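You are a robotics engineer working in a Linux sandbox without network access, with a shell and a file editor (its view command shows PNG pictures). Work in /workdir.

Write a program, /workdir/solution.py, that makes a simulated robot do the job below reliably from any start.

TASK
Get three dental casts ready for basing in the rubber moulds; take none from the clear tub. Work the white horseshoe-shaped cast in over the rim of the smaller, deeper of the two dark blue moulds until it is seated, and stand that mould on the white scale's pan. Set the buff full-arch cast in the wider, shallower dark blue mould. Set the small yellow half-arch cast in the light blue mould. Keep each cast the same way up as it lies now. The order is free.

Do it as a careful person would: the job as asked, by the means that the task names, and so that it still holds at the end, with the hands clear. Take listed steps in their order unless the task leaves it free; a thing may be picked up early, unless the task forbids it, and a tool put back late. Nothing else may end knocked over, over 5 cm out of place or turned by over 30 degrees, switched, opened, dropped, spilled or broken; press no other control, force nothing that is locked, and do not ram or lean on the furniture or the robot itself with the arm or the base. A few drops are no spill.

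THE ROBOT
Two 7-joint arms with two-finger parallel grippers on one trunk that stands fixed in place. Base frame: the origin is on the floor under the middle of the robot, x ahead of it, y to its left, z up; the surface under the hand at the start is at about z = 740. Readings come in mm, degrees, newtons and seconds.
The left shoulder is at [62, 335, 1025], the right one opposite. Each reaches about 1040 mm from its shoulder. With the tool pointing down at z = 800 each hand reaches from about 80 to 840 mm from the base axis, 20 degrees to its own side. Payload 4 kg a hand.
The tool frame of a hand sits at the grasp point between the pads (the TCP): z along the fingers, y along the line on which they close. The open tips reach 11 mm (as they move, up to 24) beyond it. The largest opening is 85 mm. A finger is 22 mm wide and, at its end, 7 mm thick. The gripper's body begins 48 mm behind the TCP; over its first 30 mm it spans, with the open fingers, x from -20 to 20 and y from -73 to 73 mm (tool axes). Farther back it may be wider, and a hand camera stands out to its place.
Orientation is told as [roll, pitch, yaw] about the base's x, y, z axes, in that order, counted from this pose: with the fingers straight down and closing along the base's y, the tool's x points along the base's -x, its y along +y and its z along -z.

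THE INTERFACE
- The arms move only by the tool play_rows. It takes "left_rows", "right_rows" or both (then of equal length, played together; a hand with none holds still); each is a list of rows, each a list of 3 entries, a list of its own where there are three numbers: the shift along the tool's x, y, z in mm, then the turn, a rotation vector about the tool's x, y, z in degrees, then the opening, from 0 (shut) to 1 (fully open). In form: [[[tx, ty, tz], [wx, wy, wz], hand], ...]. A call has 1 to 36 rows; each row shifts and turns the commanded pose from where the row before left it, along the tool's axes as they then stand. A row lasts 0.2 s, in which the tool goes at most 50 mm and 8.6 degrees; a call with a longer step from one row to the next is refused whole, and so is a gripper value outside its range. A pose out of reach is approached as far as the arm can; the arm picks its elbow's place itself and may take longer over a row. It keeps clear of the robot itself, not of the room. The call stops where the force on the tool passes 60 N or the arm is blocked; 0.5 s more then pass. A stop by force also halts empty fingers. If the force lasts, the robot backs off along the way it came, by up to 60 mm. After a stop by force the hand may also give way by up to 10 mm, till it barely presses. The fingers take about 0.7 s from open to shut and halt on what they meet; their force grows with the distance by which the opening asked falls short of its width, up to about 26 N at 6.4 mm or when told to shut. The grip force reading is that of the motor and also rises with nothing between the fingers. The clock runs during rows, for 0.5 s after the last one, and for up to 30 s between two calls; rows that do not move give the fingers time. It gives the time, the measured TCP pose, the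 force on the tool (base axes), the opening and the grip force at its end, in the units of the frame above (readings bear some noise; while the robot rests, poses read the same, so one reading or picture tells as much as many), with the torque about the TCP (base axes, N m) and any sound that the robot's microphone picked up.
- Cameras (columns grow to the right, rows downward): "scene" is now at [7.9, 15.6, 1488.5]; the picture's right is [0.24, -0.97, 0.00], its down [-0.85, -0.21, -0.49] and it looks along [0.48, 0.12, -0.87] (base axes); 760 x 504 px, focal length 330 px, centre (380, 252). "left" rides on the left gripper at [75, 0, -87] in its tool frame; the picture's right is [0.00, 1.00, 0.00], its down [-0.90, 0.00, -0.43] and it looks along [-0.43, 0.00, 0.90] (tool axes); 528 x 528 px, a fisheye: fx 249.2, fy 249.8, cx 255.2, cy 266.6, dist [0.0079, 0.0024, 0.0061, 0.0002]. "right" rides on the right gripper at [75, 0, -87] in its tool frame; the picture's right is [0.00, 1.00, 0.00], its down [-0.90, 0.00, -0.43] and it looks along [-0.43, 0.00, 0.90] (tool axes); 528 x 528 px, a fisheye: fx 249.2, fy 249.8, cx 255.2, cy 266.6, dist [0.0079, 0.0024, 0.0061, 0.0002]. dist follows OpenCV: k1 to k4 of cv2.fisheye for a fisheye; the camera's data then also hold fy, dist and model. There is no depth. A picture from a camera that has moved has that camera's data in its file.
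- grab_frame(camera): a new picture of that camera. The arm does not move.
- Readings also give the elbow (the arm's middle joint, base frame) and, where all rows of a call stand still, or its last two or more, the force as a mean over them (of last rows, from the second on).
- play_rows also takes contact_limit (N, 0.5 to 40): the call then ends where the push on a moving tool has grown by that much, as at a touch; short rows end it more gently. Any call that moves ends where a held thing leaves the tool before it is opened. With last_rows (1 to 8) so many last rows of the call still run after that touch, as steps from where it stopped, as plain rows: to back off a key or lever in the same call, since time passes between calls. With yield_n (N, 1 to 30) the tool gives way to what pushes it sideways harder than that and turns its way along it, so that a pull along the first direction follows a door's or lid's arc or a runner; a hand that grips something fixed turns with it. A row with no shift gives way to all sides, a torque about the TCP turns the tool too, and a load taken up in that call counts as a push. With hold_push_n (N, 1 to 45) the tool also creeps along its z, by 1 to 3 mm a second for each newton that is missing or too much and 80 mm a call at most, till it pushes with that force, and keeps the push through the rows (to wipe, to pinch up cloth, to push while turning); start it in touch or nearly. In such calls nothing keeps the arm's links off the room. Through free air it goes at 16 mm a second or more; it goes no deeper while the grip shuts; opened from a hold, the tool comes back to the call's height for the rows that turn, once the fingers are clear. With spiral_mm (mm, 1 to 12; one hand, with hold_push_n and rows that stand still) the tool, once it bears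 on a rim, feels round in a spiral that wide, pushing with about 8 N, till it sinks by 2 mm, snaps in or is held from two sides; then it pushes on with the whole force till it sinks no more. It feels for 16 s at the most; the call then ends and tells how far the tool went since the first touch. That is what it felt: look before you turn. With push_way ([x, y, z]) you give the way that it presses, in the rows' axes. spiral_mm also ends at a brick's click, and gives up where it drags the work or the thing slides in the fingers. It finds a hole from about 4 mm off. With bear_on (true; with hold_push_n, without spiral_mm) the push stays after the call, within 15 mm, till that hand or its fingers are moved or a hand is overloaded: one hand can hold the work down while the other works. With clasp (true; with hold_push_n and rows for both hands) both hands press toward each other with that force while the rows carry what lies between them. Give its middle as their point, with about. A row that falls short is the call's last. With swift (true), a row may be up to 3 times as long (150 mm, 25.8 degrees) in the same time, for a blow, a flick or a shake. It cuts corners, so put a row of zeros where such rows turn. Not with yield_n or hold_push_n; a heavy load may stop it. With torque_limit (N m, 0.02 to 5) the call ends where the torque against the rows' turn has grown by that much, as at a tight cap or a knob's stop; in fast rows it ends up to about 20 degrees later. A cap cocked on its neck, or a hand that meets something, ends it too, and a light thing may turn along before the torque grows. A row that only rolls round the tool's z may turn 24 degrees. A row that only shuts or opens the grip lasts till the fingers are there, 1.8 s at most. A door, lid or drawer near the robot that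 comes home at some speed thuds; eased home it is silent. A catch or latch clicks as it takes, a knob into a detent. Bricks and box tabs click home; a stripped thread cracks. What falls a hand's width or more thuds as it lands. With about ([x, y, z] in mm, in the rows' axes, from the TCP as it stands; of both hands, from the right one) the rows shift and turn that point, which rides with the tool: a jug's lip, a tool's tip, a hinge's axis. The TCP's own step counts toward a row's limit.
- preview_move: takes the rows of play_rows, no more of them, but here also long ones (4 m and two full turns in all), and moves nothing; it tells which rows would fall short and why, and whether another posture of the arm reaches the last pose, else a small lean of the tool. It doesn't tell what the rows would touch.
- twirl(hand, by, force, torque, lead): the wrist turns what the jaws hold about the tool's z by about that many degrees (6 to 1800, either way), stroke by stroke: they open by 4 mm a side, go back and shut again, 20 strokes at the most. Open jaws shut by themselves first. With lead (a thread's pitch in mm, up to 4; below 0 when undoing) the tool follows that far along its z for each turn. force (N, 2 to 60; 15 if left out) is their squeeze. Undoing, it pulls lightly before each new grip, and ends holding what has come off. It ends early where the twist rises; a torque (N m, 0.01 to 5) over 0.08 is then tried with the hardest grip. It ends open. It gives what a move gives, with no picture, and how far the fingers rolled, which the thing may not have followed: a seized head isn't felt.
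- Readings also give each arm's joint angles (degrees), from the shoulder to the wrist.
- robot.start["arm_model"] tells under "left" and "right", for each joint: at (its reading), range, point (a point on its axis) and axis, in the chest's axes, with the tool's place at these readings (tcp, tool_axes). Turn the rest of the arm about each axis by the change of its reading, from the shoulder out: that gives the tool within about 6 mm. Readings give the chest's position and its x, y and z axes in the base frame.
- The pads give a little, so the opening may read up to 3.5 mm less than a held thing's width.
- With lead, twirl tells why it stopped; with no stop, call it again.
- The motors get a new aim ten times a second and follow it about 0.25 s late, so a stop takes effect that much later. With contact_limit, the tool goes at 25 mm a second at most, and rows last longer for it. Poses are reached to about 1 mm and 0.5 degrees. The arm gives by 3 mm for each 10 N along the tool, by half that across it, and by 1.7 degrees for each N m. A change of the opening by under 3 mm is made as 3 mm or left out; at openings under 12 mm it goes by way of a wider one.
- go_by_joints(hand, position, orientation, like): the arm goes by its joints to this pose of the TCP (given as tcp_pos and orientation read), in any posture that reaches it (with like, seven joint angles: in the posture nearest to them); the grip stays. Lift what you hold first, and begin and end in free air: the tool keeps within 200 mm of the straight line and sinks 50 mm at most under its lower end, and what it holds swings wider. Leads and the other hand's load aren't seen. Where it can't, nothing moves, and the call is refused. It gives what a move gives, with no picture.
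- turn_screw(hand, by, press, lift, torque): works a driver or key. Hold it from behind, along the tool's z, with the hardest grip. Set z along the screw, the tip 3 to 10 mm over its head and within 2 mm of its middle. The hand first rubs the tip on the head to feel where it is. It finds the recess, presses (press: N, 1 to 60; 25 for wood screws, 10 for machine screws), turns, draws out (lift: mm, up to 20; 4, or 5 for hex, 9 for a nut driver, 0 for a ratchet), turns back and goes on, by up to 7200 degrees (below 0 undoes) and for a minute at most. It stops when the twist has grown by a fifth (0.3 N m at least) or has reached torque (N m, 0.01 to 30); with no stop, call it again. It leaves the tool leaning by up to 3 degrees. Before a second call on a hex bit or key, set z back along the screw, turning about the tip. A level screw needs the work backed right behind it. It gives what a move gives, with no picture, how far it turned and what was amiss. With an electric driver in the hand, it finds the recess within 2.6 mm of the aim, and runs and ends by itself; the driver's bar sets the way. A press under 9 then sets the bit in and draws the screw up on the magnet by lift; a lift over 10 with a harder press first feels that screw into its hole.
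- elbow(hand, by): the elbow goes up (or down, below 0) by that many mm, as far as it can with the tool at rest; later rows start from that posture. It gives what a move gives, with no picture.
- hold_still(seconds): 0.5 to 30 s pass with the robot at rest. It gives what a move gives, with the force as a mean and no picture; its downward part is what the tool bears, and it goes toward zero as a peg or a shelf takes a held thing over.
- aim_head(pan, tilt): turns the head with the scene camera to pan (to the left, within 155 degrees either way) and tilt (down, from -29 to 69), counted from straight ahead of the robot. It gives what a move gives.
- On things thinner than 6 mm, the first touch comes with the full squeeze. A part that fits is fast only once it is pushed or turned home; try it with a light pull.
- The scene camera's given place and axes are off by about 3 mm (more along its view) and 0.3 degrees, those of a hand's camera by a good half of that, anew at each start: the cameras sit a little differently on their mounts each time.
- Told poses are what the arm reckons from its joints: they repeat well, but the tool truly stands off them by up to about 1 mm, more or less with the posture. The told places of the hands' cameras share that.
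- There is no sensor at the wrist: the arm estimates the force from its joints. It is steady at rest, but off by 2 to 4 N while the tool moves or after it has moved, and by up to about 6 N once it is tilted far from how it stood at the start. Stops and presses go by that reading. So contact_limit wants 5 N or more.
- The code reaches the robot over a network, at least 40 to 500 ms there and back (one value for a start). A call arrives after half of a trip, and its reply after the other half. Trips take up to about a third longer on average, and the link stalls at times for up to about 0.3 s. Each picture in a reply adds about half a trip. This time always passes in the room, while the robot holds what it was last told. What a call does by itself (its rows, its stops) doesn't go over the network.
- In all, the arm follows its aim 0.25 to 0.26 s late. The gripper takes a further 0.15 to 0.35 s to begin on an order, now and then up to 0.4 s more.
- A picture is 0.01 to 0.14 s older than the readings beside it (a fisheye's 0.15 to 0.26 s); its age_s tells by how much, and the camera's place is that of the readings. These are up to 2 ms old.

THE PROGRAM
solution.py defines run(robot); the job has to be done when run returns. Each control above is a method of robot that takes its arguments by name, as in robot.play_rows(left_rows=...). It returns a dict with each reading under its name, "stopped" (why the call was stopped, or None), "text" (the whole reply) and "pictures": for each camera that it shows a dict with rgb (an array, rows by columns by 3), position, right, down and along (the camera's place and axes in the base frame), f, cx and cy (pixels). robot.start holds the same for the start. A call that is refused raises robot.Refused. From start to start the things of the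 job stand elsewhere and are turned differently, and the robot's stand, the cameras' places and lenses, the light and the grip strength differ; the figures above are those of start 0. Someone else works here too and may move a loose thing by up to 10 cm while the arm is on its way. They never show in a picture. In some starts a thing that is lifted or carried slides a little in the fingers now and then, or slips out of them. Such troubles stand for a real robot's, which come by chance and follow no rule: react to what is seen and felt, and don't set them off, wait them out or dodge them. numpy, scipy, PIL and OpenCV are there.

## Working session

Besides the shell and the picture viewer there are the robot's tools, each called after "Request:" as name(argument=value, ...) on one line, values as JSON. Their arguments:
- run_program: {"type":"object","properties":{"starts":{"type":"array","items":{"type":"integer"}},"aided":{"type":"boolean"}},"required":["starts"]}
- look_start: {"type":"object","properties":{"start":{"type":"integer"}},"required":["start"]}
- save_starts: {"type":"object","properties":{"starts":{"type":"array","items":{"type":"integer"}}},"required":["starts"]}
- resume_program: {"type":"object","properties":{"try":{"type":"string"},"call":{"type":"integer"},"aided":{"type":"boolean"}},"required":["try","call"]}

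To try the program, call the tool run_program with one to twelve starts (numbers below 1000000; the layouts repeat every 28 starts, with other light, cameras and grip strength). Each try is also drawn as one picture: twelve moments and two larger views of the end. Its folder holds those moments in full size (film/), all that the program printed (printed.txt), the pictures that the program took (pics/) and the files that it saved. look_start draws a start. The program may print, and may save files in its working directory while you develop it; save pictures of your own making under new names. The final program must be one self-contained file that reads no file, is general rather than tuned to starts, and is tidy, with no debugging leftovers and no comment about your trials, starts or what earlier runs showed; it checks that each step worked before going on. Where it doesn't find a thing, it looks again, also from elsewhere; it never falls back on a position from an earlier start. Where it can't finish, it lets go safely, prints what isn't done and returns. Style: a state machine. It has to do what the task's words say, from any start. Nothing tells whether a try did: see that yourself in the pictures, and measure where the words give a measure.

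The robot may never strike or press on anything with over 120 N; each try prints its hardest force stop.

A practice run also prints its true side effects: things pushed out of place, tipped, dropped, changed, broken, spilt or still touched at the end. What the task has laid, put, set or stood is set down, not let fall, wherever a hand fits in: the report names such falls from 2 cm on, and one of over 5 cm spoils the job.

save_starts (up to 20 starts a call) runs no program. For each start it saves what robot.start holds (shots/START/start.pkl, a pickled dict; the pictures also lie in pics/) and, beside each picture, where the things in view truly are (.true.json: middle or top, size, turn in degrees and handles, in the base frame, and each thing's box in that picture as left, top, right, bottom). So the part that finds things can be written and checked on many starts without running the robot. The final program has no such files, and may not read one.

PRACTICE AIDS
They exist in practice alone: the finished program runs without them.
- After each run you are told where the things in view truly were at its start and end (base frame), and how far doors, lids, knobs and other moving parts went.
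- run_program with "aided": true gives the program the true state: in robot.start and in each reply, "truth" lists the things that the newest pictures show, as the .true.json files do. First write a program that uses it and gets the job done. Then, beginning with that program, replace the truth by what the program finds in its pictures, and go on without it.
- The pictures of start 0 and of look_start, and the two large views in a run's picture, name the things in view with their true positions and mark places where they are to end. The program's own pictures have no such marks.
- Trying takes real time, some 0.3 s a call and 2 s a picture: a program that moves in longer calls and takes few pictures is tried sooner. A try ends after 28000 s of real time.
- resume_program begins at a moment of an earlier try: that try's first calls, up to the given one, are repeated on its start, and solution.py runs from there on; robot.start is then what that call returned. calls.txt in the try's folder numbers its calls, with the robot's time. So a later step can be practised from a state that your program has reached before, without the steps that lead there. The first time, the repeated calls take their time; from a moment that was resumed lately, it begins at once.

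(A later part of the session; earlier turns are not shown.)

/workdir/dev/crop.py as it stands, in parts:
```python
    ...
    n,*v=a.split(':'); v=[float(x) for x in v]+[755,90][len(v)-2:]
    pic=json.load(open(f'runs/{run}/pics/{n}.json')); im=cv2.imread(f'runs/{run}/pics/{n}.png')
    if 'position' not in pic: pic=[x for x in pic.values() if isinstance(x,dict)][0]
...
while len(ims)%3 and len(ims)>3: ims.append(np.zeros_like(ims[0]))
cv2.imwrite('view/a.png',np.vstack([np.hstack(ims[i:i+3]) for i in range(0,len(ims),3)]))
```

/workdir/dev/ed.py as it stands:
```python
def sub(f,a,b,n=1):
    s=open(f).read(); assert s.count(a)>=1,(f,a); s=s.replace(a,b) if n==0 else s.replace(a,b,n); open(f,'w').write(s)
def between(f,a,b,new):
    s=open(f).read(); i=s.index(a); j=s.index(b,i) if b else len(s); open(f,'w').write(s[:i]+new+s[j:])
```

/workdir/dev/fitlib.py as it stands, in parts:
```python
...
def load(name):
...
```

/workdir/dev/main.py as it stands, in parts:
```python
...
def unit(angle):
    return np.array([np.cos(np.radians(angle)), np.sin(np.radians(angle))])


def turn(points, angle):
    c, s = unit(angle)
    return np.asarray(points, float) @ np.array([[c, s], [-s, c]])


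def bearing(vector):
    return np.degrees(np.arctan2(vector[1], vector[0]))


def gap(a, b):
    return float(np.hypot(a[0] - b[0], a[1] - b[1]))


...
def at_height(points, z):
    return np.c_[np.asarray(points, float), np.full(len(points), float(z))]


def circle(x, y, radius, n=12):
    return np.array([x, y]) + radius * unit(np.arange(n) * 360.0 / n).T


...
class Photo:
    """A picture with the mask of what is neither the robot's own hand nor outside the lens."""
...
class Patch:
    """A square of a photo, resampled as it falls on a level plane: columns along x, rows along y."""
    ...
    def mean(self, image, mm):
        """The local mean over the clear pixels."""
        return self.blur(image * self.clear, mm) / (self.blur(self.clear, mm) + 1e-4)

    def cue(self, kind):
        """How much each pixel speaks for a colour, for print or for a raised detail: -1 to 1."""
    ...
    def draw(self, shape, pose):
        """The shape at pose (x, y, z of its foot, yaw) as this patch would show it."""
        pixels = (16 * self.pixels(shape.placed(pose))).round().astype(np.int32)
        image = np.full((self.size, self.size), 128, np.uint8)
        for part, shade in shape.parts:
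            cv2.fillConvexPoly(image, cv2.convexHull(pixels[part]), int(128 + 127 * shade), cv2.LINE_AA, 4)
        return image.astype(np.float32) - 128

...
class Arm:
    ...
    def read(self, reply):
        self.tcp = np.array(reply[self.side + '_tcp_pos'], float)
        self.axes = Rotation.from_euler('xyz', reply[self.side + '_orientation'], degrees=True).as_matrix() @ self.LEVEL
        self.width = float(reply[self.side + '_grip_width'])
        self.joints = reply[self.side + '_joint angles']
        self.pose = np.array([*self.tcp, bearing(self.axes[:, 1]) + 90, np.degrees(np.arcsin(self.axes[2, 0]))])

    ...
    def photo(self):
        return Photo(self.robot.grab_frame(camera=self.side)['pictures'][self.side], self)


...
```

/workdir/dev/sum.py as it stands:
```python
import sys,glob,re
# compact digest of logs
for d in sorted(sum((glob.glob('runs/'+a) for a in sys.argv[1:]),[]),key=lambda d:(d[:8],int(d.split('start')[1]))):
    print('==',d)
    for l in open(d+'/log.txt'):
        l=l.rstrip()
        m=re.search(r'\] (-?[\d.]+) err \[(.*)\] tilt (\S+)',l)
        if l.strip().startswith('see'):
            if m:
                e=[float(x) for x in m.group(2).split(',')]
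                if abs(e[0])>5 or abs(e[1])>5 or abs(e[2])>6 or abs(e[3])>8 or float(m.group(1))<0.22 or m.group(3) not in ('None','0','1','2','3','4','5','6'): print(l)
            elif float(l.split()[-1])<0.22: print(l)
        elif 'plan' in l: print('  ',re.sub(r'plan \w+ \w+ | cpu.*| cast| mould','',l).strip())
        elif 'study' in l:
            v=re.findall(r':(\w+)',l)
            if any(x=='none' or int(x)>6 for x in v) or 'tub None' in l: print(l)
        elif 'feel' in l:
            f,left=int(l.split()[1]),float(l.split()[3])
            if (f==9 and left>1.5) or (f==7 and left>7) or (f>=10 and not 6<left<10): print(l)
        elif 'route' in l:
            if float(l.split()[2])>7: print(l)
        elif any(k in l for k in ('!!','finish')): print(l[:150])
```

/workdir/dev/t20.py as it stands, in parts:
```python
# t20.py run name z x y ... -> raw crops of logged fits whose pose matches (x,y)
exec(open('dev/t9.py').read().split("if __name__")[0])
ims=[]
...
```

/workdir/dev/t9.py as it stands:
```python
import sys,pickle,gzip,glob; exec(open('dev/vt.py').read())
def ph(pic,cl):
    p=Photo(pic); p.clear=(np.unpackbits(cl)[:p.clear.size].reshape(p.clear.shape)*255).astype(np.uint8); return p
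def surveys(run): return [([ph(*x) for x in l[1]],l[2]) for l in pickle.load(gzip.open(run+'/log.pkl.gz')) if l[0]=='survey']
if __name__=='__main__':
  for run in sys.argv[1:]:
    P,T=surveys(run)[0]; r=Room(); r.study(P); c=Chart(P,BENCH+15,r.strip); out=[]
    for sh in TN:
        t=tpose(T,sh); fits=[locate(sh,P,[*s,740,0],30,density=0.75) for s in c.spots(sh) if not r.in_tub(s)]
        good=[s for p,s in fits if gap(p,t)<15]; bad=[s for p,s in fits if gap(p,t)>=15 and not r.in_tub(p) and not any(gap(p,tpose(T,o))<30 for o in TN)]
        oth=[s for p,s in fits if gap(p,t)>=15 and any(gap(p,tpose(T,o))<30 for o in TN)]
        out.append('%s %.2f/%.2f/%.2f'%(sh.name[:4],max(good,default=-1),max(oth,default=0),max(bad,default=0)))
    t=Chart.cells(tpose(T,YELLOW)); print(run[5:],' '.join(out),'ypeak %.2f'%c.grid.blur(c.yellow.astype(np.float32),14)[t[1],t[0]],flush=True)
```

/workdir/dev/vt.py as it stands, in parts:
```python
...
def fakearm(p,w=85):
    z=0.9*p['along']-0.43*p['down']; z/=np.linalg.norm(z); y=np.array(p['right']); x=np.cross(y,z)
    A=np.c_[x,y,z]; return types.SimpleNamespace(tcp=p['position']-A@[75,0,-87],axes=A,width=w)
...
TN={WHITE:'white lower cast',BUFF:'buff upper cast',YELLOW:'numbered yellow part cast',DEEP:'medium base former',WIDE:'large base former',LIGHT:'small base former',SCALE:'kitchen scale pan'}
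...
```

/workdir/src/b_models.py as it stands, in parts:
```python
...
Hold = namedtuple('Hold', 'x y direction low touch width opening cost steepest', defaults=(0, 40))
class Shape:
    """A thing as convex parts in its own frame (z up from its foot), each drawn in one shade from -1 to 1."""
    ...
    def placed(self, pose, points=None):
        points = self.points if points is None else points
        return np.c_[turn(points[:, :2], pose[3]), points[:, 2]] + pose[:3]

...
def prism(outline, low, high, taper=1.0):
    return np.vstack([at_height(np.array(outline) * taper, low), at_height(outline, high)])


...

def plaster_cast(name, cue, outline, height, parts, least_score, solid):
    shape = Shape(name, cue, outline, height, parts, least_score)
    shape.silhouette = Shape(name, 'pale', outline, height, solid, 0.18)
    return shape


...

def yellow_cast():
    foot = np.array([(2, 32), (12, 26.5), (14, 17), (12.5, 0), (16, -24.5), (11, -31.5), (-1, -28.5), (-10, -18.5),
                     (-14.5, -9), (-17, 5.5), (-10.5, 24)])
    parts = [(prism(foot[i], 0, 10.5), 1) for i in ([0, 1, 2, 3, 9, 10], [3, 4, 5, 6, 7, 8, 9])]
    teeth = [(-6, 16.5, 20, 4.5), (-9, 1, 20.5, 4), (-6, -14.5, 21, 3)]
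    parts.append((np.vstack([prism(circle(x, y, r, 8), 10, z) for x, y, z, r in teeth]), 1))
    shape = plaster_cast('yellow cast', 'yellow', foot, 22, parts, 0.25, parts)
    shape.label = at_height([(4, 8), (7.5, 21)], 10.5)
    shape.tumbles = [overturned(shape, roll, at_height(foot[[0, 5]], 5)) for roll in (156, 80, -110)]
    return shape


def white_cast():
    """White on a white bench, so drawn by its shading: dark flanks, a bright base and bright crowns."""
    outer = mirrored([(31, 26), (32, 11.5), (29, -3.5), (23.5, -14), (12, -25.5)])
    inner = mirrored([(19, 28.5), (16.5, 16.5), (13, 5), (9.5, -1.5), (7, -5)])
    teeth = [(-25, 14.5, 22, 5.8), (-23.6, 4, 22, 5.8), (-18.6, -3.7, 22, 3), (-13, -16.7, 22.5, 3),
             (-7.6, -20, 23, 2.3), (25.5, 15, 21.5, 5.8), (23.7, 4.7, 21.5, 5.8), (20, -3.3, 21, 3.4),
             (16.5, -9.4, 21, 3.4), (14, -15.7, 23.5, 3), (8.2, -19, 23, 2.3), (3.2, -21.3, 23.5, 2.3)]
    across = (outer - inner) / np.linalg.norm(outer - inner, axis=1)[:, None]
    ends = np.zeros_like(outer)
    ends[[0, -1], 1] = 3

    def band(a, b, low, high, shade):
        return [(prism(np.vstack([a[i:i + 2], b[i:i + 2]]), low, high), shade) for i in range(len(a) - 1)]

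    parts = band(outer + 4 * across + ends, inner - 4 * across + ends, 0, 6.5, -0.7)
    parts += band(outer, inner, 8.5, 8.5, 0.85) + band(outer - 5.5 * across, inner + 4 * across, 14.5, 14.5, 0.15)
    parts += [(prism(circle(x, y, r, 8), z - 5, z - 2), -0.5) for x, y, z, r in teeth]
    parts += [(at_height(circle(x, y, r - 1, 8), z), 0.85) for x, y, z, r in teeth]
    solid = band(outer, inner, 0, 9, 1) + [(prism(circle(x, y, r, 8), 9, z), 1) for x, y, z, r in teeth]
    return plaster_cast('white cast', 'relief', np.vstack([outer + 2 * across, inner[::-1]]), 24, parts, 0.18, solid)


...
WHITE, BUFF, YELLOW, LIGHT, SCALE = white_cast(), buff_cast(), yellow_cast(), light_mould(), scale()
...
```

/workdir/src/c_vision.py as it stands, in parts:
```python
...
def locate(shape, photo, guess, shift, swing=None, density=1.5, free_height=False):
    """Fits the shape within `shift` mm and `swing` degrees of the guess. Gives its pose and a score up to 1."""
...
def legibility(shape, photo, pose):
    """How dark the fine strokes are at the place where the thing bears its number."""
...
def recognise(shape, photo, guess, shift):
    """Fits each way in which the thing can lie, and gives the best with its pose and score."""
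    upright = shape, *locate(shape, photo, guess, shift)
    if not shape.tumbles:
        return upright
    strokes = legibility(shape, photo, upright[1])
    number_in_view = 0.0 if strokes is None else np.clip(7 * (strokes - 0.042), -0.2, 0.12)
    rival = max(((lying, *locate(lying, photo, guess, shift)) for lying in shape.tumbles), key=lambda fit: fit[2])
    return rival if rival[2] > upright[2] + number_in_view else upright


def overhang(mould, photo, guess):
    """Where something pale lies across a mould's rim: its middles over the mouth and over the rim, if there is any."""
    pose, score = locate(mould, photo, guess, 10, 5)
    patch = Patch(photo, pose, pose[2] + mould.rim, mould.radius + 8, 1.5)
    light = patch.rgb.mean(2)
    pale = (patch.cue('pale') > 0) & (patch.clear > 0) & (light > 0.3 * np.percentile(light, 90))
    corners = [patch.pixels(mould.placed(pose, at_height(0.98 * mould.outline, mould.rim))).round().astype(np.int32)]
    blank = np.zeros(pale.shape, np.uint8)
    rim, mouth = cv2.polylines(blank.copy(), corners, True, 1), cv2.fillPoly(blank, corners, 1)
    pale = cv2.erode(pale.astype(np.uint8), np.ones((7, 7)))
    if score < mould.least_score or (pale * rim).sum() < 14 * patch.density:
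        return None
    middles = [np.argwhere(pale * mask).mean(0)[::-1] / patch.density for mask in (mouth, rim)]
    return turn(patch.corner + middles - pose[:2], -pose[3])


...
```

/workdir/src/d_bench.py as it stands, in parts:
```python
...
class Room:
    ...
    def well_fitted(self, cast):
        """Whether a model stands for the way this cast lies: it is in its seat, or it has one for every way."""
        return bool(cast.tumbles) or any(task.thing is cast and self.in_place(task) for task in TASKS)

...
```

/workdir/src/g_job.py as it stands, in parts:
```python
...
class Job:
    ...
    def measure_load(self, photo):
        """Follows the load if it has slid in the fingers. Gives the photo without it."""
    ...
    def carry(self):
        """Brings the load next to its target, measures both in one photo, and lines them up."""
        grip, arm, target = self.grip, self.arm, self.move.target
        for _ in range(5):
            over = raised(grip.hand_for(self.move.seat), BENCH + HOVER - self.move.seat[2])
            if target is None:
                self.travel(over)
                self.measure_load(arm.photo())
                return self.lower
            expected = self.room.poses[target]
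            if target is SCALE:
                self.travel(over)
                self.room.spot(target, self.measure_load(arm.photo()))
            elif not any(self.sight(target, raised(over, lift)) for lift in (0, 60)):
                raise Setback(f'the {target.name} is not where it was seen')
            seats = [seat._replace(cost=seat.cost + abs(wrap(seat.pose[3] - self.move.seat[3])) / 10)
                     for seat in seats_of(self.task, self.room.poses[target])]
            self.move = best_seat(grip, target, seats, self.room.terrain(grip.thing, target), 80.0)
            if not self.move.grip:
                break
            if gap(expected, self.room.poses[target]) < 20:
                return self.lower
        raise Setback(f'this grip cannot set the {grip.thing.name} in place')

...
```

```bash
cd /workdir && tail -22 runs/027_start132/log.txt | cut -c1-170; python3 dev/sum.py '026*' | cut -c1-150; cat dev/vt.py | head -30
```

```text
press 25 t 426
    feel 10 left 10.83 F [0.8, 1.4, 2.9] w 32.8 touch
    feel 25 left 9.33 F [0.6, 1.5, 11.0] w 42.4 
    feel 10 left 8.47 F [-1.1, 1.3, 1.7] w 11.6 touch
    plan deep mould deep mould: left tilt 18 dir 0/10 cost 14.9 -> scale [609.0, -200.0, 758.0, -165.0] cpu 0.4
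approach 35 t 445
    see 38 deep mould  [807.0, 210.4, 740.0, -97.6] 0.5 
grasp 38 t 450 w 84.8 j [4, 63, -16, 50, 19, 51, -10]
    feel 9 left 0.5 F [2.0, -1.3, 3.2] w 84.8 
    shut 81.2 33.0
    see 42 deep mould  [807.1, 209.1, 740.0, -99.1] 0.56 
carry 43 t 458 w 81.2 j [4, 64, -16, 48, 18, 52, -10]
    see 45 deep mould HAND [610.7, -197.8, 787.9, -166.8] 0.72 
    see 45 scale  [497.7, -197.9, 740.0, -88.9] 0.38 
lower 45 t 463
    feel 7 left 17.76 F [-0.4, -0.3, 1.3] w 80.8 touch
verify 49 t 471 w 85.3 j [30, 67, -35, 43, 27, 60, 19]
    see 50 scale  [497.8, -198.3, 740.0, -87.4] 0.43 
    see 50 deep mould  [600.5, -196.5, 758.0, -164.9] 0.52 
survey 50 t 471
    study whit:[603, -198, 761, -163] buff:[731, -36, 744, 119] yell:[388, -176, 744, 142] deep:[603, -198, 758, -164] wide:[738, -34, 740, 91] ligh:[387, -171, 740, 64] 
finish 66 t 501
== runs/026_start128
   yellow: left tilt 0 dir 0/2 cost 1.4 -> light blue [460.0, 12.0, 744.0, -95.0]
   buff: left tilt 0 dir 130/12 cost 1.0 -> wide [673.0, 84.0, 744.0, -21.0]
   white: left tilt 0 dir 0/14 cost 3.3 -> deep [376.0, 285.0, 743.0, -87.0]
   deep: right tilt 0 dir 90/10 cost 2.8 -> scale [608.0, -146.0, 758.0, 90.0]
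    feel 7 left 19.47 F [-1.6, -0.4, 2.0] w 74.5 touch
finish 109 t 193
== runs/026_start129
   yellow: left tilt 0 dir 0/2 cost 4.5 -> light blue [600.0, -35.0, 744.0, 99.0]
   buff: left tilt 25 dir -14/14 cost 3.8 -> wide [804.0, -61.0, 744.0, -112.0]
   white: left tilt 0 dir 0/14 cost 1.4 -> deep [638.0, 135.0, 743.0, 175.0]
    see 61 white cast HAND [646.5, 242.0, 785.4, 174.7] 0.21
   deep: right tilt 18 dir 90/10 cost 1.8 -> scale [611.0, -196.0, 758.0, 105.0]
    feel 7 left 17.21 F [-0.5, -1.9, 2.7] w 74.4 touch
finish 109 t 248
== runs/026_start130
   yellow: left tilt 0 dir 0/2 cost 2.5 -> light blue [409.0, 64.0, 744.0, -22.0]
   buff: left tilt 30 dir -14/14 cost 3.9 -> wide [802.0, -78.0, 744.0, -125.0]
  !! Setback('the left arm was stopped: stopped in row 20 (left hand): the held thing left the tool; the commanded pose is now the measured one')
  !! leaning buff cast [824.4, -44.7, 740.0, 57.7]
   buff: right tilt 25 dir 55/23 cost 17.8 -> None [600.0, 40.0, 740.0, 0.0]
   white: left tilt 0 dir 0/14 cost 1.9 -> deep [519.0, 200.0, 743.0, 88.0]
    see 71 white cast HAND [448.6, 203.9, 784.0, 92.6] 0.14
   buff: right tilt 25 dir 55/23 cost 17.8 -> None [600.0, 40.0, 740.0, 0.0]
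   deep: left tilt 0 dir 90/10 cost 0.3 -> scale [561.0, -149.0, 758.0, 91.0]
    feel 7 left 19.47 F [-0.7, 1.1, 1.3] w 74.4 touch
   buff: right tilt 25 dir 55/23 cost 17.8 -> None [560.0, 100.0, 740.0, 0.0]
    route clash 7.71 via [580.7, -257.2, 948.9, -1.8, 12.6] goal [821.7, -43.9, 828.4, 382.7, 25.0]
    route clash 7.68 via [689.5, 29.6, 829.4, -5.6, 25.0] goal [559.5, 103.0, 830.7, -35.1, 25.0]
    feel 7 left 34.61 F [-0.6, 0.1, 1.1] w 28.8 touch
  !! Setback('the buff cast is not where the hand left it')
    study whit:[557, -148, 761, 90] buff:none yell:[408, 63, 744, -21] deep:[561, -148, 758, 89] wide:[803, -76, 740, 146] ligh:[412, 58, 740, -92] sc
    study whit:[557, -148, 761, 90] buff:none yell:[407, 63, 744, -20] deep:[561, -148, 758, 90] wide:[803, -77, 740, 146] ligh:[412, 58, 740, -91] sc
    study whit:[557, -148, 761, 89] buff:none yell:[407, 63, 744, -20] deep:[561, -148, 758, 89] wide:[803, -78, 740, 146] ligh:[412, 58, 740, -91] sc
    study whit:[556, -148, 761, 90] buff:none yell:[407, 62, 744, -21] deep:[560, -148, 758, 89] wide:[803, -77, 740, 146] ligh:[412, 57, 740, -92] sc
    study whit:[557, -148, 761, 91] buff:none yell:[407, 63, 744, -20] deep:[560, -148, 758, 91] wide:[803, -77, 740, 146] ligh:[412, 58, 740, -91] sc
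finish 196 t 355
== runs/026_start131
   yellow: left tilt 0 dir 0/2 cost 1.3 -> light blue [384.0, -81.0, 744.0, -2.0]
   buff: left tilt 18 dir 42/2 cost 9.4 -> None [620.0, 20.0, 740.0, -120.0]
    feel 7 left 10.62 F [0.4, 0.3, 2.8] w 55.5 touch
   buff: right tilt 18 dir 22/13 cost 2.1 -> wide [807.0, -121.0, 744.0, -112.0]
   white: left tilt 0 dir 0/14 cost 4.9 -> deep [511.0, 314.0, 743.0, 174.0]
    see 78 white cast HAND [497.5, 232.8, 783.6, 164.3] 0.12
   deep: left tilt 10 dir 90/10 cost 8.2 -> scale [608.0, -197.0, 758.0, 135.0]
    see 104 scale  [505.0, -200.6, 740.0, -88.9] 0.16
    feel 7 left 17.89 F [-1.0, -0.7, 1.1] w 74.4 touch
finish 125 t 272
== runs/026_start132
   yellow: left tilt 0 dir 0/2 cost 1.3 -> light blue [387.0, -177.0, 744.0, 133.0]
   yellow: left tilt 0 dir 0/2 cost 1.7 -> light blue [387.0, -177.0, 744.0, 133.0]
   buff: right tilt 10 dir 22/13 cost 3.2 -> wide [730.0, -39.0, 744.0, 122.0]
   white: left tilt 10 dir 0/14 cost 4.4 -> deep [740.0, 224.0, 743.0, -103.0]
  !! Setback('the left arm was stopped: stopped in row 10 (left hand): the held thing left the tool; the commanded pose is now the measured one')
   white: left tilt 18 dir 0/14 cost 5.1 -> deep [740.0, 226.0, 743.0, -104.0]
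  !! Setback('the left arm was stopped: stopped in row 11 (left hand): the held thing left the tool; the commanded pose is now the measured one')
   white: left tilt 10 dir 0/14 cost 8.4 -> deep [739.0, 223.0, 743.0, -103.0]
    see 120 white cast HAND [634.9, 248.3, 784.6, -103.2] 0.13
    see 120 deep mould  [726.5, 238.9, 740.0, -111.2] 0.02
  !! Setback('this grip cannot set the white cast in place')
    feel 7 left 12.3 F [0.6, 1.3, 2.5] w 60.3 touch
   white: left tilt 25 dir 0/14 cost 16.6 -> deep [810.0, 212.0, 743.0, -99.0]
    see 151 white cast HAND [705.7, 234.8, 784.3, -93.6] 0.17
    see 153 deep mould  [807.3, 213.6, 740.0, -95.9] 0.02
    see 155 white cast HAND [704.1, 228.8, 780.7, -89.6] 0.17
    see 157 deep mould  [807.6, 212.5, 740.0, -94.4] 0.05
    see 159 white cast HAND [705.0, 225.0, 783.1, -87.7] 0.15
   none
   none
   none
   none
   none
   none
finish 251 t 524
== runs/026_start133
   yellow: left tilt 0 dir 0/2 cost 1.3 -> light blue [505.0, -22.0, 744.0, 23.0]
   buff: left tilt 18 dir 22/13 cost 1.9 -> wide [684.0, -20.0, 744.0, -101.0]
   white: left tilt 0 dir 0/14 cost 2.7 -> deep [391.0, 228.0, 743.0, -86.0]
   deep: right tilt 0 dir 90/10 cost 0.5 -> scale [613.0, -202.0, 758.0, 90.0]
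    feel 7 left 16.17 F [-0.1, -1.3, 0.7] w 74.5 touch
finish 109 t 209
== runs/026_start134
   yellow: left tilt 0 dir 0/2 cost 1.5 -> light blue [436.0, -96.0, 744.0, 44.0]
   buff: left tilt 25 dir -14/14 cost 3.5 -> wide [840.0, 32.0, 744.0, -84.0]
   white: left tilt 0 dir 0/14 cost 3.2 -> deep [656.0, 180.0, 743.0, 87.0]
    see 61 white cast HAND [578.0, 180.2, 784.6, 84.6] 0.18
   deep: left tilt 18 dir 90/10 cost 1.3 -> scale [658.0, -149.0, 758.0, 120.0]
    feel 7 left 17.81 F [-1.3, -0.7, 1.8] w 74.5 touch
finish 108 t 228
== runs/026_start135
   yellow: left tilt 0 dir 0/2 cost 2.9 -> light blue [461.0, -77.0, 744.0, 155.0]
   buff: right tilt 35 dir -14/14 cost 8.7 -> wide [824.0, -169.0, 744.0, -34.0]
   white: left tilt 0 dir 0/14 cost 1.4 -> deep [550.0, 123.0, 743.0, 40.0]
    feel 10 left 10.19 F [0.0, -1.6, 4.5] w 41.9 touch
   deep: right tilt 0 dir 90/10 cost 0.5 -> scale [608.0, -250.0, 758.0, 90.0]
    feel 7 left 18.27 F [-1.6, 0.0, 0.3] w 74.2 touch
finish 111 t 213
import sys,pickle,glob,time,types; sys.path.insert(0,'dev')
exec(''.join(open(f).read() for f in ['src/a_geom.py','src/b_models.py','src/c_vision.py','src/d_bench.py']))
def fakearm(p,w=85):
    z=0.9*p['along']-0.43*p['down']; z/=np.linalg.norm(z); y=np.array(p['right']); x=np.cross(y,z)
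    A=np.c_[x,y,z]; return types.SimpleNamespace(tcp=p['position']-A@[75,0,-87],axes=A,width=w)
CAL={'004_start16left':(-1.4,1.3,-1),'004_start12left':(2,.2,-1.8),'004_start12right':(2.9,.8,1.2),'004_start1left':(.3,-.3,.8),'004_start1right':(2.5,1.8,.8)}
def close(name,cal=True):
    import fitlib; out=[]
    for n,p,pose in fitlib.load(name):
        ph=Photo(p,fakearm(p)); 
        if cal:
            c=CAL[n]; h=-p['down'].copy(); h[2]=0; h/=np.linalg.norm(h); off=c[0]*h+c[1]*np.array([-h[1],h[0],0])+[0,0,c[2]]
            p=dict(p,position=p['position']-off); ph.pic=p; ph.eye=p['position']
        out.append((n,ph,pose))
    return out
def survey(f):
    D=pickle.load(open(f,'rb')); T={}
    for d in D:
        for t in d['truth']: T[t['name']]=t
    P=[Photo(d['pic'],None if d['cam']=='scene' else types.SimpleNamespace(tcp=d['tcp'],axes=d['axes'],width=85)) for d in D]
    return P,T
TN={WHITE:'white lower cast',BUFF:'buff upper cast',YELLOW:'numbered yellow part cast',DEEP:'medium base former',WIDE:'large base former',LIGHT:'small base former',SCALE:'kitchen scale pan'}
def tpose(T,sh):
    t=T[TN[sh]]
    return np.array([*(np.array(t['top'][:2])+turn([0,-104],t['yaw'])),740,t['yaw']]) if sh is SCALE else np.array([*t['centre'][:2],t['foot_top_z'][0],t['yaw']],float)
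```

```bash
cd /workdir && grep -n "see 15[1-9]\|see 16" runs/026_start132/log.txt; cat > dev/t23.py <<'EOF'
# t23.py run name maxscore -> patches + cue for weak fits
exec(open('dev/t9.py').read().split("if __name__")[0])
L=[l for l in pickle.load(gzip.open('runs/'+sys.argv[1]+'/log.pkl.gz')) if l[0]=='fit' and l[1].startswith(sys.argv[2]) and l[6]<float(sys.argv[3])]
cols=[]
for l in L[:4]:
    sh=[s for s in TN if s.name==l[1]][0]; P=ph(l[2],l[3]); pa=Patch(P,l[4],l[4][2]+0.6*sh.height,75,2.0)
    a=(255*(pa.rgb[...,::-1]/255)**0.6*(0.6+0.4*pa.clear[...,None])).astype(np.uint8); c=cv2.cvtColor(((pa.cue(sh.cue)*pa.clear+1)*127).astype(np.uint8),cv2.COLOR_GRAY2BGR)
    c[...,2]=np.where(np.abs(cv2.Laplacian(pa.draw(sh,l[5]),-1))>60,255,c[...,2]); cv2.putText(a,'%.2f'%l[6],(3,18),0,0.6,(0,255,255),1); cols.append(np.vstack([a,c]))
cv2.imwrite('view/a.png',np.hstack(cols))
EOF
python3 dev/t23.py 026_start132 deep 0.35
```

```text
89:    see 151 white cast HAND [705.7, 234.8, 784.3, -93.6] 0.17 
90:    see 151 deep mould  [807.5, 212.8, 740.0, -95.3] 0.43 
92:    see 153 white cast HAND [810.2, 212.5, 786.7, -95.4] 0.37 
93:    see 153 deep mould  [807.3, 213.6, 740.0, -95.9] 0.02 
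95:    see 155 white cast HAND [704.1, 228.8, 780.7, -89.6] 0.17 
96:    see 155 deep mould  [807.8, 212.4, 740.0, -93.8] 0.42 
98:    see 157 white cast HAND [810.0, 211.6, 780.4, -94.3] 0.41 
99:    see 157 deep mould  [807.6, 212.5, 740.0, -94.4] 0.05 
101:    see 159 white cast HAND [705.0, 225.0, 783.1, -87.7] 0.15 
102:    see 159 deep mould  [807.5, 212.4, 740.0, -93.8] 0.43 
104:    see 161 white cast HAND [806.9, 212.2, 780.6, -94.5] 0.37 
105:    see 161 deep mould  [806.3, 213.0, 740.0, -98.2] 0.38 
108:    see 166 deep mould  [806.1, 213.0, 740.0, -98.0] 0.6 
109:    see 166 deep mould  [806.1, 212.8, 740.0, -98.1] 0.6 
110:    see 166 white cast  [806.2, 213.6, 743.0, -99.4] 0.45 
```

View /workdir/view/a.png

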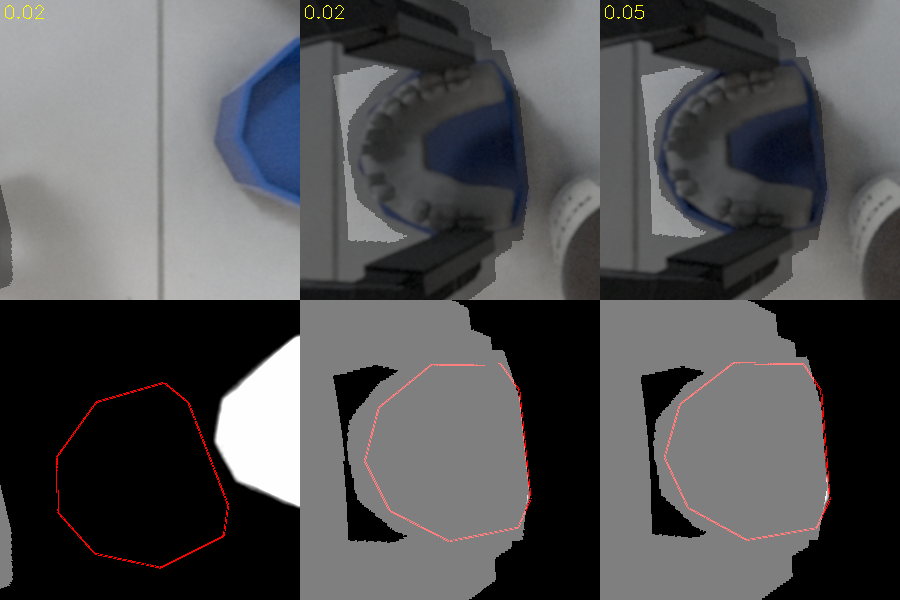

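```bash
cd /workdir && cat > dev/t24.py <<'EOF'
exec(open('dev/t9.py').read().split("if __name__")[0])
def stays(mould, photo, pose):
    patch = Patch(photo, pose, pose[2] + mould.rim, mould.radius + 20, 1.0)
    blue = (patch.cue('blue') > 0) & (patch.clear > 0)
    away = cv2.distanceTransform((patch.draw(mould, pose) <= 0).astype(np.uint8), cv2.DIST_L2, 3)
    return int(blue[away == 0].sum()), int(blue[(away > 4) & (away < 9)].sum())
R=[]
for f in sorted(glob.glob('runs/02[0-6]*/log.pkl.gz')):
    L=[l for l in pickle.load(gzip.open(f)) if l[0]=='fit']
    for a,l in zip(L,L[1:]):
        if a[8] and 'mould' in l[1] and gap(a[5],l[4])<15 and np.allclose(a[2]['position'],l[2]['position']):
            sh=[s for s in TN if s.name==l[1]][0]; P=Photo(l[2],fakearm(l[2],60))
            r=[stays(sh,P,l[4])]+[stays(sh,P,l[4]+[*(d*unit(an)),0,0]) for d in (10,60) for an in (0,90,180,270)]
            R.append(r)
            if r[0][0]<300 or r[0][1]>15 or l[6]<0.3: print(f[5:18],l[1][:4],'%.2f gap %.1f'%(l[6],gap(l[4],l[5])),r[0],flush=True)
R=np.array(R); ok=(R[...,0]>150)&(R[...,1]<40); print(len(R),ok.mean(0))
EOF
python3 dev/t24.py
```

```text
026_start132/ deep 0.02 gap 0.8 (1662, 0)
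026_start132/ deep 0.05 gap 0.2 (1622, 0)
87 [1.         0.20689655 0.11494253 0.05747126 0.20689655 0.03448276
 0.03448276 0.12643678 0.02298851]
```

```bash
cd /workdir && cat > /tmp/e3.py <<'EOF'
exec(open('dev/ed.py').read())
sub('src/c_vision.py','''def overhang(mould, photo, guess):''','''def shows_through(mould, photo, pose):
    """For a mould that the load hides: whether its blue shows at this pose, and nowhere just outside it."""
    patch = Patch(photo, pose, pose[2] + mould.rim, mould.radius + 20, 1.0)
    blue = (patch.cue('blue') > 0) & (patch.clear > 0)
    away = cv2.distanceTransform((patch.draw(mould, pose) <= 0).astype(np.uint8), cv2.DIST_L2, 3)
    return blue[away == 0].sum() > 400 and blue[(away > 4) & (away < 9)].sum() < 20


def overhang(mould, photo, guess):''')
sub('src/g_job.py','''            expected = self.room.poses[target]
            pose, score = locate(target, self.measure_load(arm.photo()), expected, 12, 15)
            if score < 0.8 * target.least_score or gap(pose, expected) > 5:
''','''            photo, expected = arm.photo(), self.room.poses[target]
            pose, score = locate(target, self.measure_load(photo), expected, 12, 15)
            outlined = score > 0.8 * target.least_score
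            if not (gap(pose, expected) < 5 if outlined else shows_through(target, photo, expected)):
''')
EOF
python3 /tmp/e3.py; for f in runs/0{08,09,10,11,12,13,14,15,16,17,18,19,20,26}*/log.txt; do awk -v f=$f '/plan .* (left|right) tilt/{p=$0} /left the tool/&&/STOP/{print f, p}' $f; done | sed 's/runs.//;s/.log.txt//;s/  */ /g' | cut -c1-120 | awk '!s[substr($1,5) $3 $9 $11]++'
```

```text
010_start2 plan buff cast buff cast: left tilt 10 dir 5 cost 0.8 -> wide mould [541.0, 63.0, 746.0, 12.0] cpu 0.0
011_start26 plan yellow cast yellow cast: left tilt 0 dir 0 cost 0.6 -> light blue mould [487.0, -52.0, 744.0, -53.0] cp
019_start3 plan yellow cast yellow cast: left tilt 0 dir 0/2 cost 1.3 -> light blue mould [603.0, 67.0, 744.0, -35.0] cp
019_start3 plan buff cast buff cast: left tilt 35 dir -14/14 cost 5.3 -> wide mould [886.0, 26.0, 744.0, -78.0] cpu 0.1
020_start19 plan buff cast buff cast: left tilt 0 dir 60/2 cost 9.6 -> None [620.0, 20.0, 740.0, -180.0] cpu 2.7
020_start19 plan buff cast buff cast: left tilt 18 dir 42/2 cost 9.4 -> None [620.0, 20.0, 740.0, -120.0] cpu 2.1
020_start23 plan buff cast buff cast: right tilt 35 dir -14/14 cost 8.7 -> wide mould [822.0, -170.0, 744.0, -34.0] cpu 
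020_start24 plan white cast deep mould: left tilt 10 dir 90/10 cost 8.7 -> None [540.0, 120.0, 740.0, -150.0] cpu 0.9
020_start24 plan white cast white cast: right tilt 0 dir 0/14 cost 1.9 -> deep mould [542.0, 118.0, 743.0, -149.0] cpu 0
020_start26 plan buff cast buff cast: left tilt 25 dir 150/11 cost 12.0 -> None [620.0, 20.0, 740.0, 0.0] cpu 2.3
020_start26 plan white cast white cast: left tilt 0 dir 0/14 cost 1.4 -> deep mould [477.0, 163.0, 743.0, -79.0] cpu 0.0
020_start6 plan yellow cast yellow cast: left tilt 0 dir 0/2 cost 1.3 -> light blue mould [396.0, -204.0, 744.0, 84.0] c
026_start130 plan buff cast buff cast: left tilt 30 dir -14/14 cost 3.9 -> wide mould [802.0, -78.0, 744.0, -125.0] cpu 
026_start132 plan white cast white cast: left tilt 10 dir 0/14 cost 4.4 -> deep mould [740.0, 224.0, 743.0, -103.0] cpu 
026_start132 plan white cast white cast: left tilt 18 dir 0/14 cost 5.1 -> deep mould [740.0, 226.0, 743.0, -104.0] cpu awk: fatal: cannot open file `runs/008*/log.txt' for reading: No such file or directory
awk: fatal: cannot open file `runs/009*/log.txt' for reading: No such file or directory
```

```bash
cd /workdir && cat > dev/t25.py <<'EOF'
exec(open('dev/vt.py').read())
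from scipy.spatial import ConvexHull
for sh,com in ((BUFF,[-1,-1,10]),(WHITE.silhouette,[0,-1,9])):
    P=sh.points-com; rng=np.random.default_rng(0); res=Counter(); H={}
    for _ in range(400):
        d=rng.normal(size=3); d/=np.linalg.norm(d); step=0.06
        for it in range(600):
            e=d+step*rng.normal(size=(24,3)); e/=np.linalg.norm(e,axis=1)[:,None]; h=(P@e.T).max(0)
            if h.min()<(P@d).max(): d=e[h.argmin()]
            else: step*=0.8
            if step<1e-3: break
        k=(int(round(bearing(d)/6)*6) if abs(d[2])<0.995 else 0,int(round(np.degrees(np.arccos(-d[2]))/3)*3)); res[k]+=1; H[k]=(round((P@d).max(),1),round(np.ptp(P@d),1))
    print(sh.name,[(k,n,H[k]) for k,n in res.most_common(16)])
EOF
python3 dev/t25.py | sed 's/np.float64//g'
```

```text
buff cast [((0, 0), 118, ((10.0), (27.0))), ((0, 174), 89, ((15.9), (28.4))), ((-108, 108), 50, ((23.0), (52.6))), ((30, 99), 46, ((23.4), (54.5))), ((156, 117), 41, ((24.5), (61.7))), ((66, 120), 40, ((22.0), (49.4))), ((-156, 102), 8, ((28.1), (54.9))), ((114, 120), 7, ((25.5), (62.5))), ((150, 114), 1, ((24.6), (63.7)))]
white cast [((0, 177), 162, ((13.9), (24.4))), ((0, 0), 140, ((9.0), (23.5))), ((-90, 96), 23, ((24.3), (54.7))), ((-30, 108), 21, ((25.7), (67.0))), ((-144, 108), 15, ((25.5), (67.1))), ((-138, 102), 11, ((25.4), (67.3))), ((-132, 102), 9, ((25.4), (67.3))), ((-48, 99), 8, ((25.4), (67.4))), ((-42, 99), 7, ((25.4), (67.4))), ((-66, 111), 3, ((25.6), (63.8))), ((90, 126), 1, ((25.0), (50.2)))]
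```

```bash
cd /workdir && cat > /tmp/e4.py <<'EOF'
exec(open('dev/ed.py').read())
between('src/b_models.py','def plaster_cast(','def yellow_cast','''def plaster_cast(name, cue, outline, height, parts, least_score, solid, rolls):
    shape = Shape(name, cue, outline, height, parts, least_score)
    shape.silhouette = Shape(name, 'pale', outline, height, solid, 0.18)
    shape.tumbles = [overturned(shape, side, roll) for side, roll in rolls]
    return shape


def overturned(cast, side, roll):
    """The cast as it lies when it has rolled by this angle toward that side of it, which becomes its +x."""
    solid = cast.silhouette
    foot = at_height(cast.outline, 5)
    along = turn(cast.outline, -side)[:, 1]
    points = solid.placed([0, 0, 0, -side], np.vstack([solid.points, foot[[along.argmax(), along.argmin()]]]))
    points[:, ::2] = turn(points[:, ::2], -roll)
    points -= [(points[:, 0].min() + points[:, 0].max()) / 2, 0, points[:, 2].min()]
    outline = cv2.convexHull(points[:, :2].astype(np.float32))[:, 0]
    width, length, height = np.ptp(points, axis=0)
    lying = Shape(cast.name, cast.cue, outline, height, [(points[part], 1) for part, _ in solid.parts], cast.least_score)
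    x, y, z = points[-2:].mean(0)
    by_ends = Hold(x, y, bearing(points[-2] - points[-1]), max(z - 13, 2.5), z, length, min(length + 18, 85), 1)
    lying.roll = roll
    lying.holds = [by_ends, by_ends._replace(low=max(by_ends.low, 14), touch=max(z, 18), cost=0),
                   Hold(0, 0, 0, by_ends.low, by_ends.low + 6.5, width, width + 10, 1)]
    return lying


def buff_cast():
    foot = np.array([(-12, 28.5), (2.5, 27), (16, 18.5), (25.5, 1), (30, -18.5), (27, -28.5), (22.5, -29.5),
                     (16, -24.5), (7.5, -14), (-6.5, -20), (-14.5, -23.5), (-25.5, -18.5), (-30.5, -6), (-29, 8),
                     (-20.5, 21.5)])
    teeth = [(-20, -11, 24, 4.8), (-18.5, -3.5, 24.5, 4.8), (-17, 3.5, 24.5, 3.9), (-15, 8.5, 25, 3.4),
             (-10.5, 14, 25.5, 3), (-6.5, 15.5, 27, 2.5), (14.5, 7, 25.5, 3.5), (18, 2, 25.5, 3),
             (20.5, -4, 24.5, 3.4), (22.5, -9.5, 24.5, 3.4), (24, -17, 23.5, 4.8), (26, -24.5, 24.5, 4.3)]
    pieces = [foot[i] for i in ([0, 1, 2, 3, 8, 12, 13, 14], [3, 4, 5, 6, 7, 8], [8, 9, 10, 11, 12])]
    parts = [(prism(piece, 0, 7), 1) for piece in pieces]
    parts += [(prism(circle(x, y, r, 8), 6, z), 1) for x, y, z, r in teeth]
    parts.append((np.vstack([prism(circle(x, y, 3, 8), 6, 17) for x, y in ((-6.5, 16.5), (4, 17), (14, 8))]), 1))
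    gums = [(prism((piece - (8, -16)) * 0.83 + (8, -16), 17, 7) * 0 + np.vstack([at_height(piece, 7), at_height((piece - (12, -16)) * 0.83 + (12, -16), 17)]), 1) for piece in pieces]
    rolls = [(-108, 108), (30, 99), (156, 115), (66, 118), (-156, 102), (114, 118), (-108, 176)]
    return plaster_cast('buff cast', 'yellow', foot, 28, parts, 0.25, parts + gums, rolls)


''')
sub('src/b_models.py',"""    shape = plaster_cast('yellow cast', 'yellow', foot, 22, parts, 0.25, parts)
    shape.label = at_height([(4, 8), (7.5, 21)], 10.5)
    shape.tumbles = [overturned(shape, roll, at_height(foot[[0, 5]], 5)) for roll in (156, 80, -110)]
""","""    shape = plaster_cast('yellow cast', 'yellow', foot, 22, parts, 0.25, parts, [(0, 156), (0, 80), (180, 110)])
    shape.label = at_height([(4, 8), (7.5, 21)], 10.5)
""")
sub('src/b_models.py',"24, parts, 0.18, solid)","24, parts, 0.18, solid, [])")
EOF
cp -r src /tmp/src_before_tumbles; python3 /tmp/e4.py; cat > dev/t26.py <<'EOF'
# t26.py run thing pic:x:y ... -> fit every way of lying
import json; exec(open('dev/vt.py').read())
def load(run,n):
    pic=json.load(open(f'runs/{run}/pics/{n}.json')); pic['rgb']=cv2.imread(f'runs/{run}/pics/{n}.png')[...,::-1].copy()
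    for k in ('position','right','down','along'): pic[k]=np.array(pic[k])
    return Photo(pic,None if 'scene' in n else fakearm(pic,85))
if __name__=='__main__':
  sh=globals()[sys.argv[2]]; ims=[]
  for a in sys.argv[3:]:
    n,x,y=a.split(':'); P=load(sys.argv[1],n); g=[float(x),float(y),740,0]
    fits=[(l,*locate(l,P,g,25)) for l in (sh,*sh.tumbles)]; print(n,' '.join('%d:%.2f@%d'%(l.roll,s,p[3]) for l,p,s in fits))
    l,p,s=max(fits,key=lambda f:f[2]); print('   ',p.round()); pa=Patch(P,p,p[2]+.6*l.height,52,4.0); im=(255*(pa.rgb[...,::-1]/255)**0.7).astype(np.uint8).copy()
    im[np.abs(cv2.Laplacian(pa.draw(l,p),-1))>60]=(0,0,255); cv2.putText(im,n,(3,18),0,0.6,(0,255,255),1); ims.append(im)
  while len(ims)%3 and len(ims)>3: ims.append(np.zeros_like(ims[0]))
  cv2.imwrite('view/a.png',np.vstack([np.hstack(ims[i:i+3]) for i in range(0,len(ims),3)]))
EOF
python3 dev/t26.py 026_start130 BUFF 071_left:835:-15 077_right:835:-15 131_right:835:-15 146_right:584:85 153_left:584:85 161_right:584:85
```

```text
071_left 0:0.18@-57 108:0.21@55 99:0.32@47 115:0.31@-108 118:0.21@35 102:0.28@61 118:0.21@-44 176:0.19@-176
    [830. -25. 740.  48.]
077_right 0:0.20@116 108:0.20@-114 99:0.16@24 115:0.42@-106 118:0.17@60 102:0.22@-103 118:0.34@-96 176:0.23@-19
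    [ 821.  -25.  740. -107.]
131_right 0:0.26@139 108:0.21@128 99:0.21@-105 115:0.38@-109 118:0.24@121 102:0.18@110 118:0.19@-105 176:0.26@-62
    [ 821.  -27.  740. -110.]
146_right 0:0.25@135 108:0.21@27 99:0.21@-121 115:0.39@-120 118:0.23@13 102:0.20@17 118:0.22@15 176:0.25@166
    [ 585.   84.  740. -121.]
153_left 0:0.17@1 108:0.17@-12 99:0.24@-13 115:0.42@-120 118:0.26@-15 102:0.21@-15 118:0.27@-36 176:0.21@177
    [ 585.   88.  740. -120.]
161_right 0:0.16@141 108:0.27@-115 99:0.18@10 115:0.40@-117 118:0.20@-112 102:0.23@-114 118:0.34@-114 176:0.18@-34
    [ 586.   86.  740. -117.]
```

View /workdir/view/a.png

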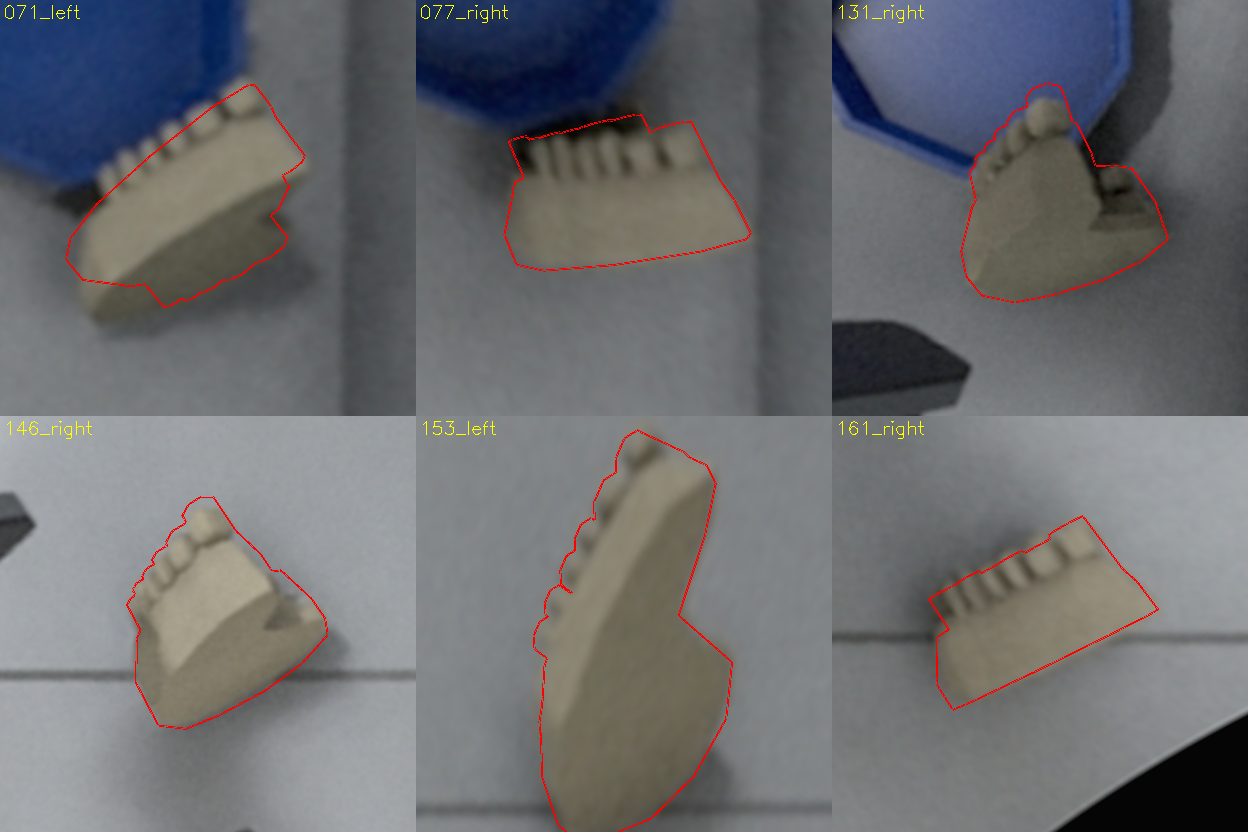

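```bash
cd /workdir && cat > /tmp/e5.py <<'EOF'
exec(open('dev/ed.py').read())
between('src/b_models.py',"    gums = [","    rolls = ","""    gums = [(np.vstack([at_height(piece, 7), at_height(0.83 * piece + (2, -2.5), 17)]), 1) for piece in pieces]
""")
sub('src/b_models.py',"""    lying = Shape(cast.name, cast.cue, outline, height, [(points[part], 1) for part, _ in solid.parts], cast.least_score)
""","""    parts = [(points[part], 1) for part, _ in solid.parts]
    lying = Shape(cast.name, cast.cue, outline, height, parts, cast.least_score)
""")
sub('src/c_vision.py',"""    strokes = legibility(shape, photo, upright[1])
""","""    strokes = None if shape.label is None else legibility(shape, photo, upright[1])
""")
sub('src/d_bench.py','''        """Whether a model stands for the way this cast lies: it is in its seat, or it has one for every way."""
        return bool(cast.tumbles) or any(''','''        """Whether the model that fits this cast can be trusted: a large cast that leans on a rim fits none."""
        return cast is YELLOW or any(''')
EOF
python3 /tmp/e5.py; cat > dev/t27.py <<'EOF'
exec(open('dev/t9.py').read().split("if __name__")[0])
for l in BUFF.tumbles+YELLOW.tumbles: print(l.roll,round(l.height),[np.round(h[:7],0).tolist() for h in l.holds[:1]])
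R=[]
for f in sorted(glob.glob('runs/02[0-6]*/log.pkl.gz')):
    for l in pickle.load(gzip.open(f)):
        if l[0]=='fit' and l[1]=='buff cast' and not l[8] and l[6]>0.27:
            P=ph(l[2],l[3]); g=[*l[5][:3],0]
            if np.sum(P.clear>0)<40000: continue
            s=[locate(t,P,g,16)[1] for t in (BUFF,*BUFF.tumbles)]; R.append(s)
            if s[0]-max(s[1:])<0.08: print(f[5:18],l[5].round(),np.round(s,2),flush=True)
R=np.array(R); print(len(R),np.percentile(R[:,0],[5,50]),np.percentile(R[:,1:].max(1),[50,95]))
EOF
timeout 570 python3 dev/t27.py
```

```text
108 53 [[-9.0, 2.0, 95.0, 4.0, 17.0, 66.0, 84.0]]
99 55 [[-8.0, -4.0, 89.0, 4.0, 17.0, 69.0, 85.0]]
115 63 [[-11.0, 1.0, 88.0, 9.0, 22.0, 53.0, 71.0]]
118 50 [[-1.0, -3.0, 94.0, 19.0, 32.0, 67.0, 85.0]]
102 55 [[-5.0, 3.0, 88.0, 24.0, 37.0, 68.0, 85.0]]
118 63 [[-4.0, 4.0, 91.0, 22.0, 35.0, 55.0, 73.0]]
176 28 [[-10.0, 2.0, 105.0, 8.0, 21.0, 66.0, 84.0]]
156 25 [[-7.0, 0.0, 83.0, 2.0, 11.0, 64.0, 82.0]]
80 34 [[-3.0, 0.0, 91.0, 2.0, 10.0, 64.0, 82.0]]
110 35 [[0.0, -0.0, 87.0, 11.0, 24.0, 64.0, 82.0]]
020_start17/l [ 802.  -66.  744. -112.] [0.36 0.2  0.21 0.29 0.2  0.18 0.24 0.19]
020_start23/l [ 820. -171.  744.  -52.] [0.37 0.32 0.45 0.43 0.32 0.31 0.34 0.39]
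022_start0/lo [ 702.  -17.  744. -175.] [0.36 0.17 0.2  0.36 0.25 0.26 0.34 0.21]
022_start0/lo [703. -15. 744. 177.] [0.34 0.2  0.19 0.21 0.27 0.22 0.28 0.25]
022_start0/lo [702. -14. 744. 175.] [0.32 0.26 0.2  0.24 0.21 0.22 0.25 0.24]
022_start16/l [670.  49. 744. -21.] [0.32 0.23 0.33 0.24 0.23 0.24 0.24 0.2 ]
022_start16/l [663.  41. 744. -12.] [0.33 0.28 0.24 0.29 0.22 0.27 0.34 0.4 ]
022_start16/l [662.  40. 744. -17.] [0.38 0.23 0.25 0.27 0.22 0.21 0.33 0.37]
022_start16/l [667.  45. 744. -12.] [0.37 0.25 0.29 0.32 0.24 0.29 0.41 0.36]
024_start0/lo [ 708.  -24.  744. -169.] [0.3  0.16 0.21 0.25 0.2  0.2  0.25 0.18]
024_start0/lo [ 708.  -24.  744. -169.] [0.3  0.16 0.21 0.25 0.2  0.2  0.25 0.18]
024_start16/l [656.  78. 744.  96.] [0.39 0.2  0.2  0.31 0.25 0.26 0.26 0.19]
025_start9/lo [ 698.  -27.  744. -113.] [0.34 0.17 0.21 0.28 0.18 0.17 0.21 0.18]
026_start128/ [676.  81. 744. -22.] [0.3  0.2  0.21 0.25 0.2  0.2  0.21 0.17]
026_start129/ [ 805.  -64.  744. -114.] [0.36 0.2  0.2  0.3  0.21 0.18 0.25 0.2 ]
026_start133/ [ 679.  -20.  744. -105.] [0.4  0.22 0.21 0.33 0.24 0.19 0.3  0.22]
131 [0.33825494 0.5358274 ] [0.3018164  0.37365402]
```

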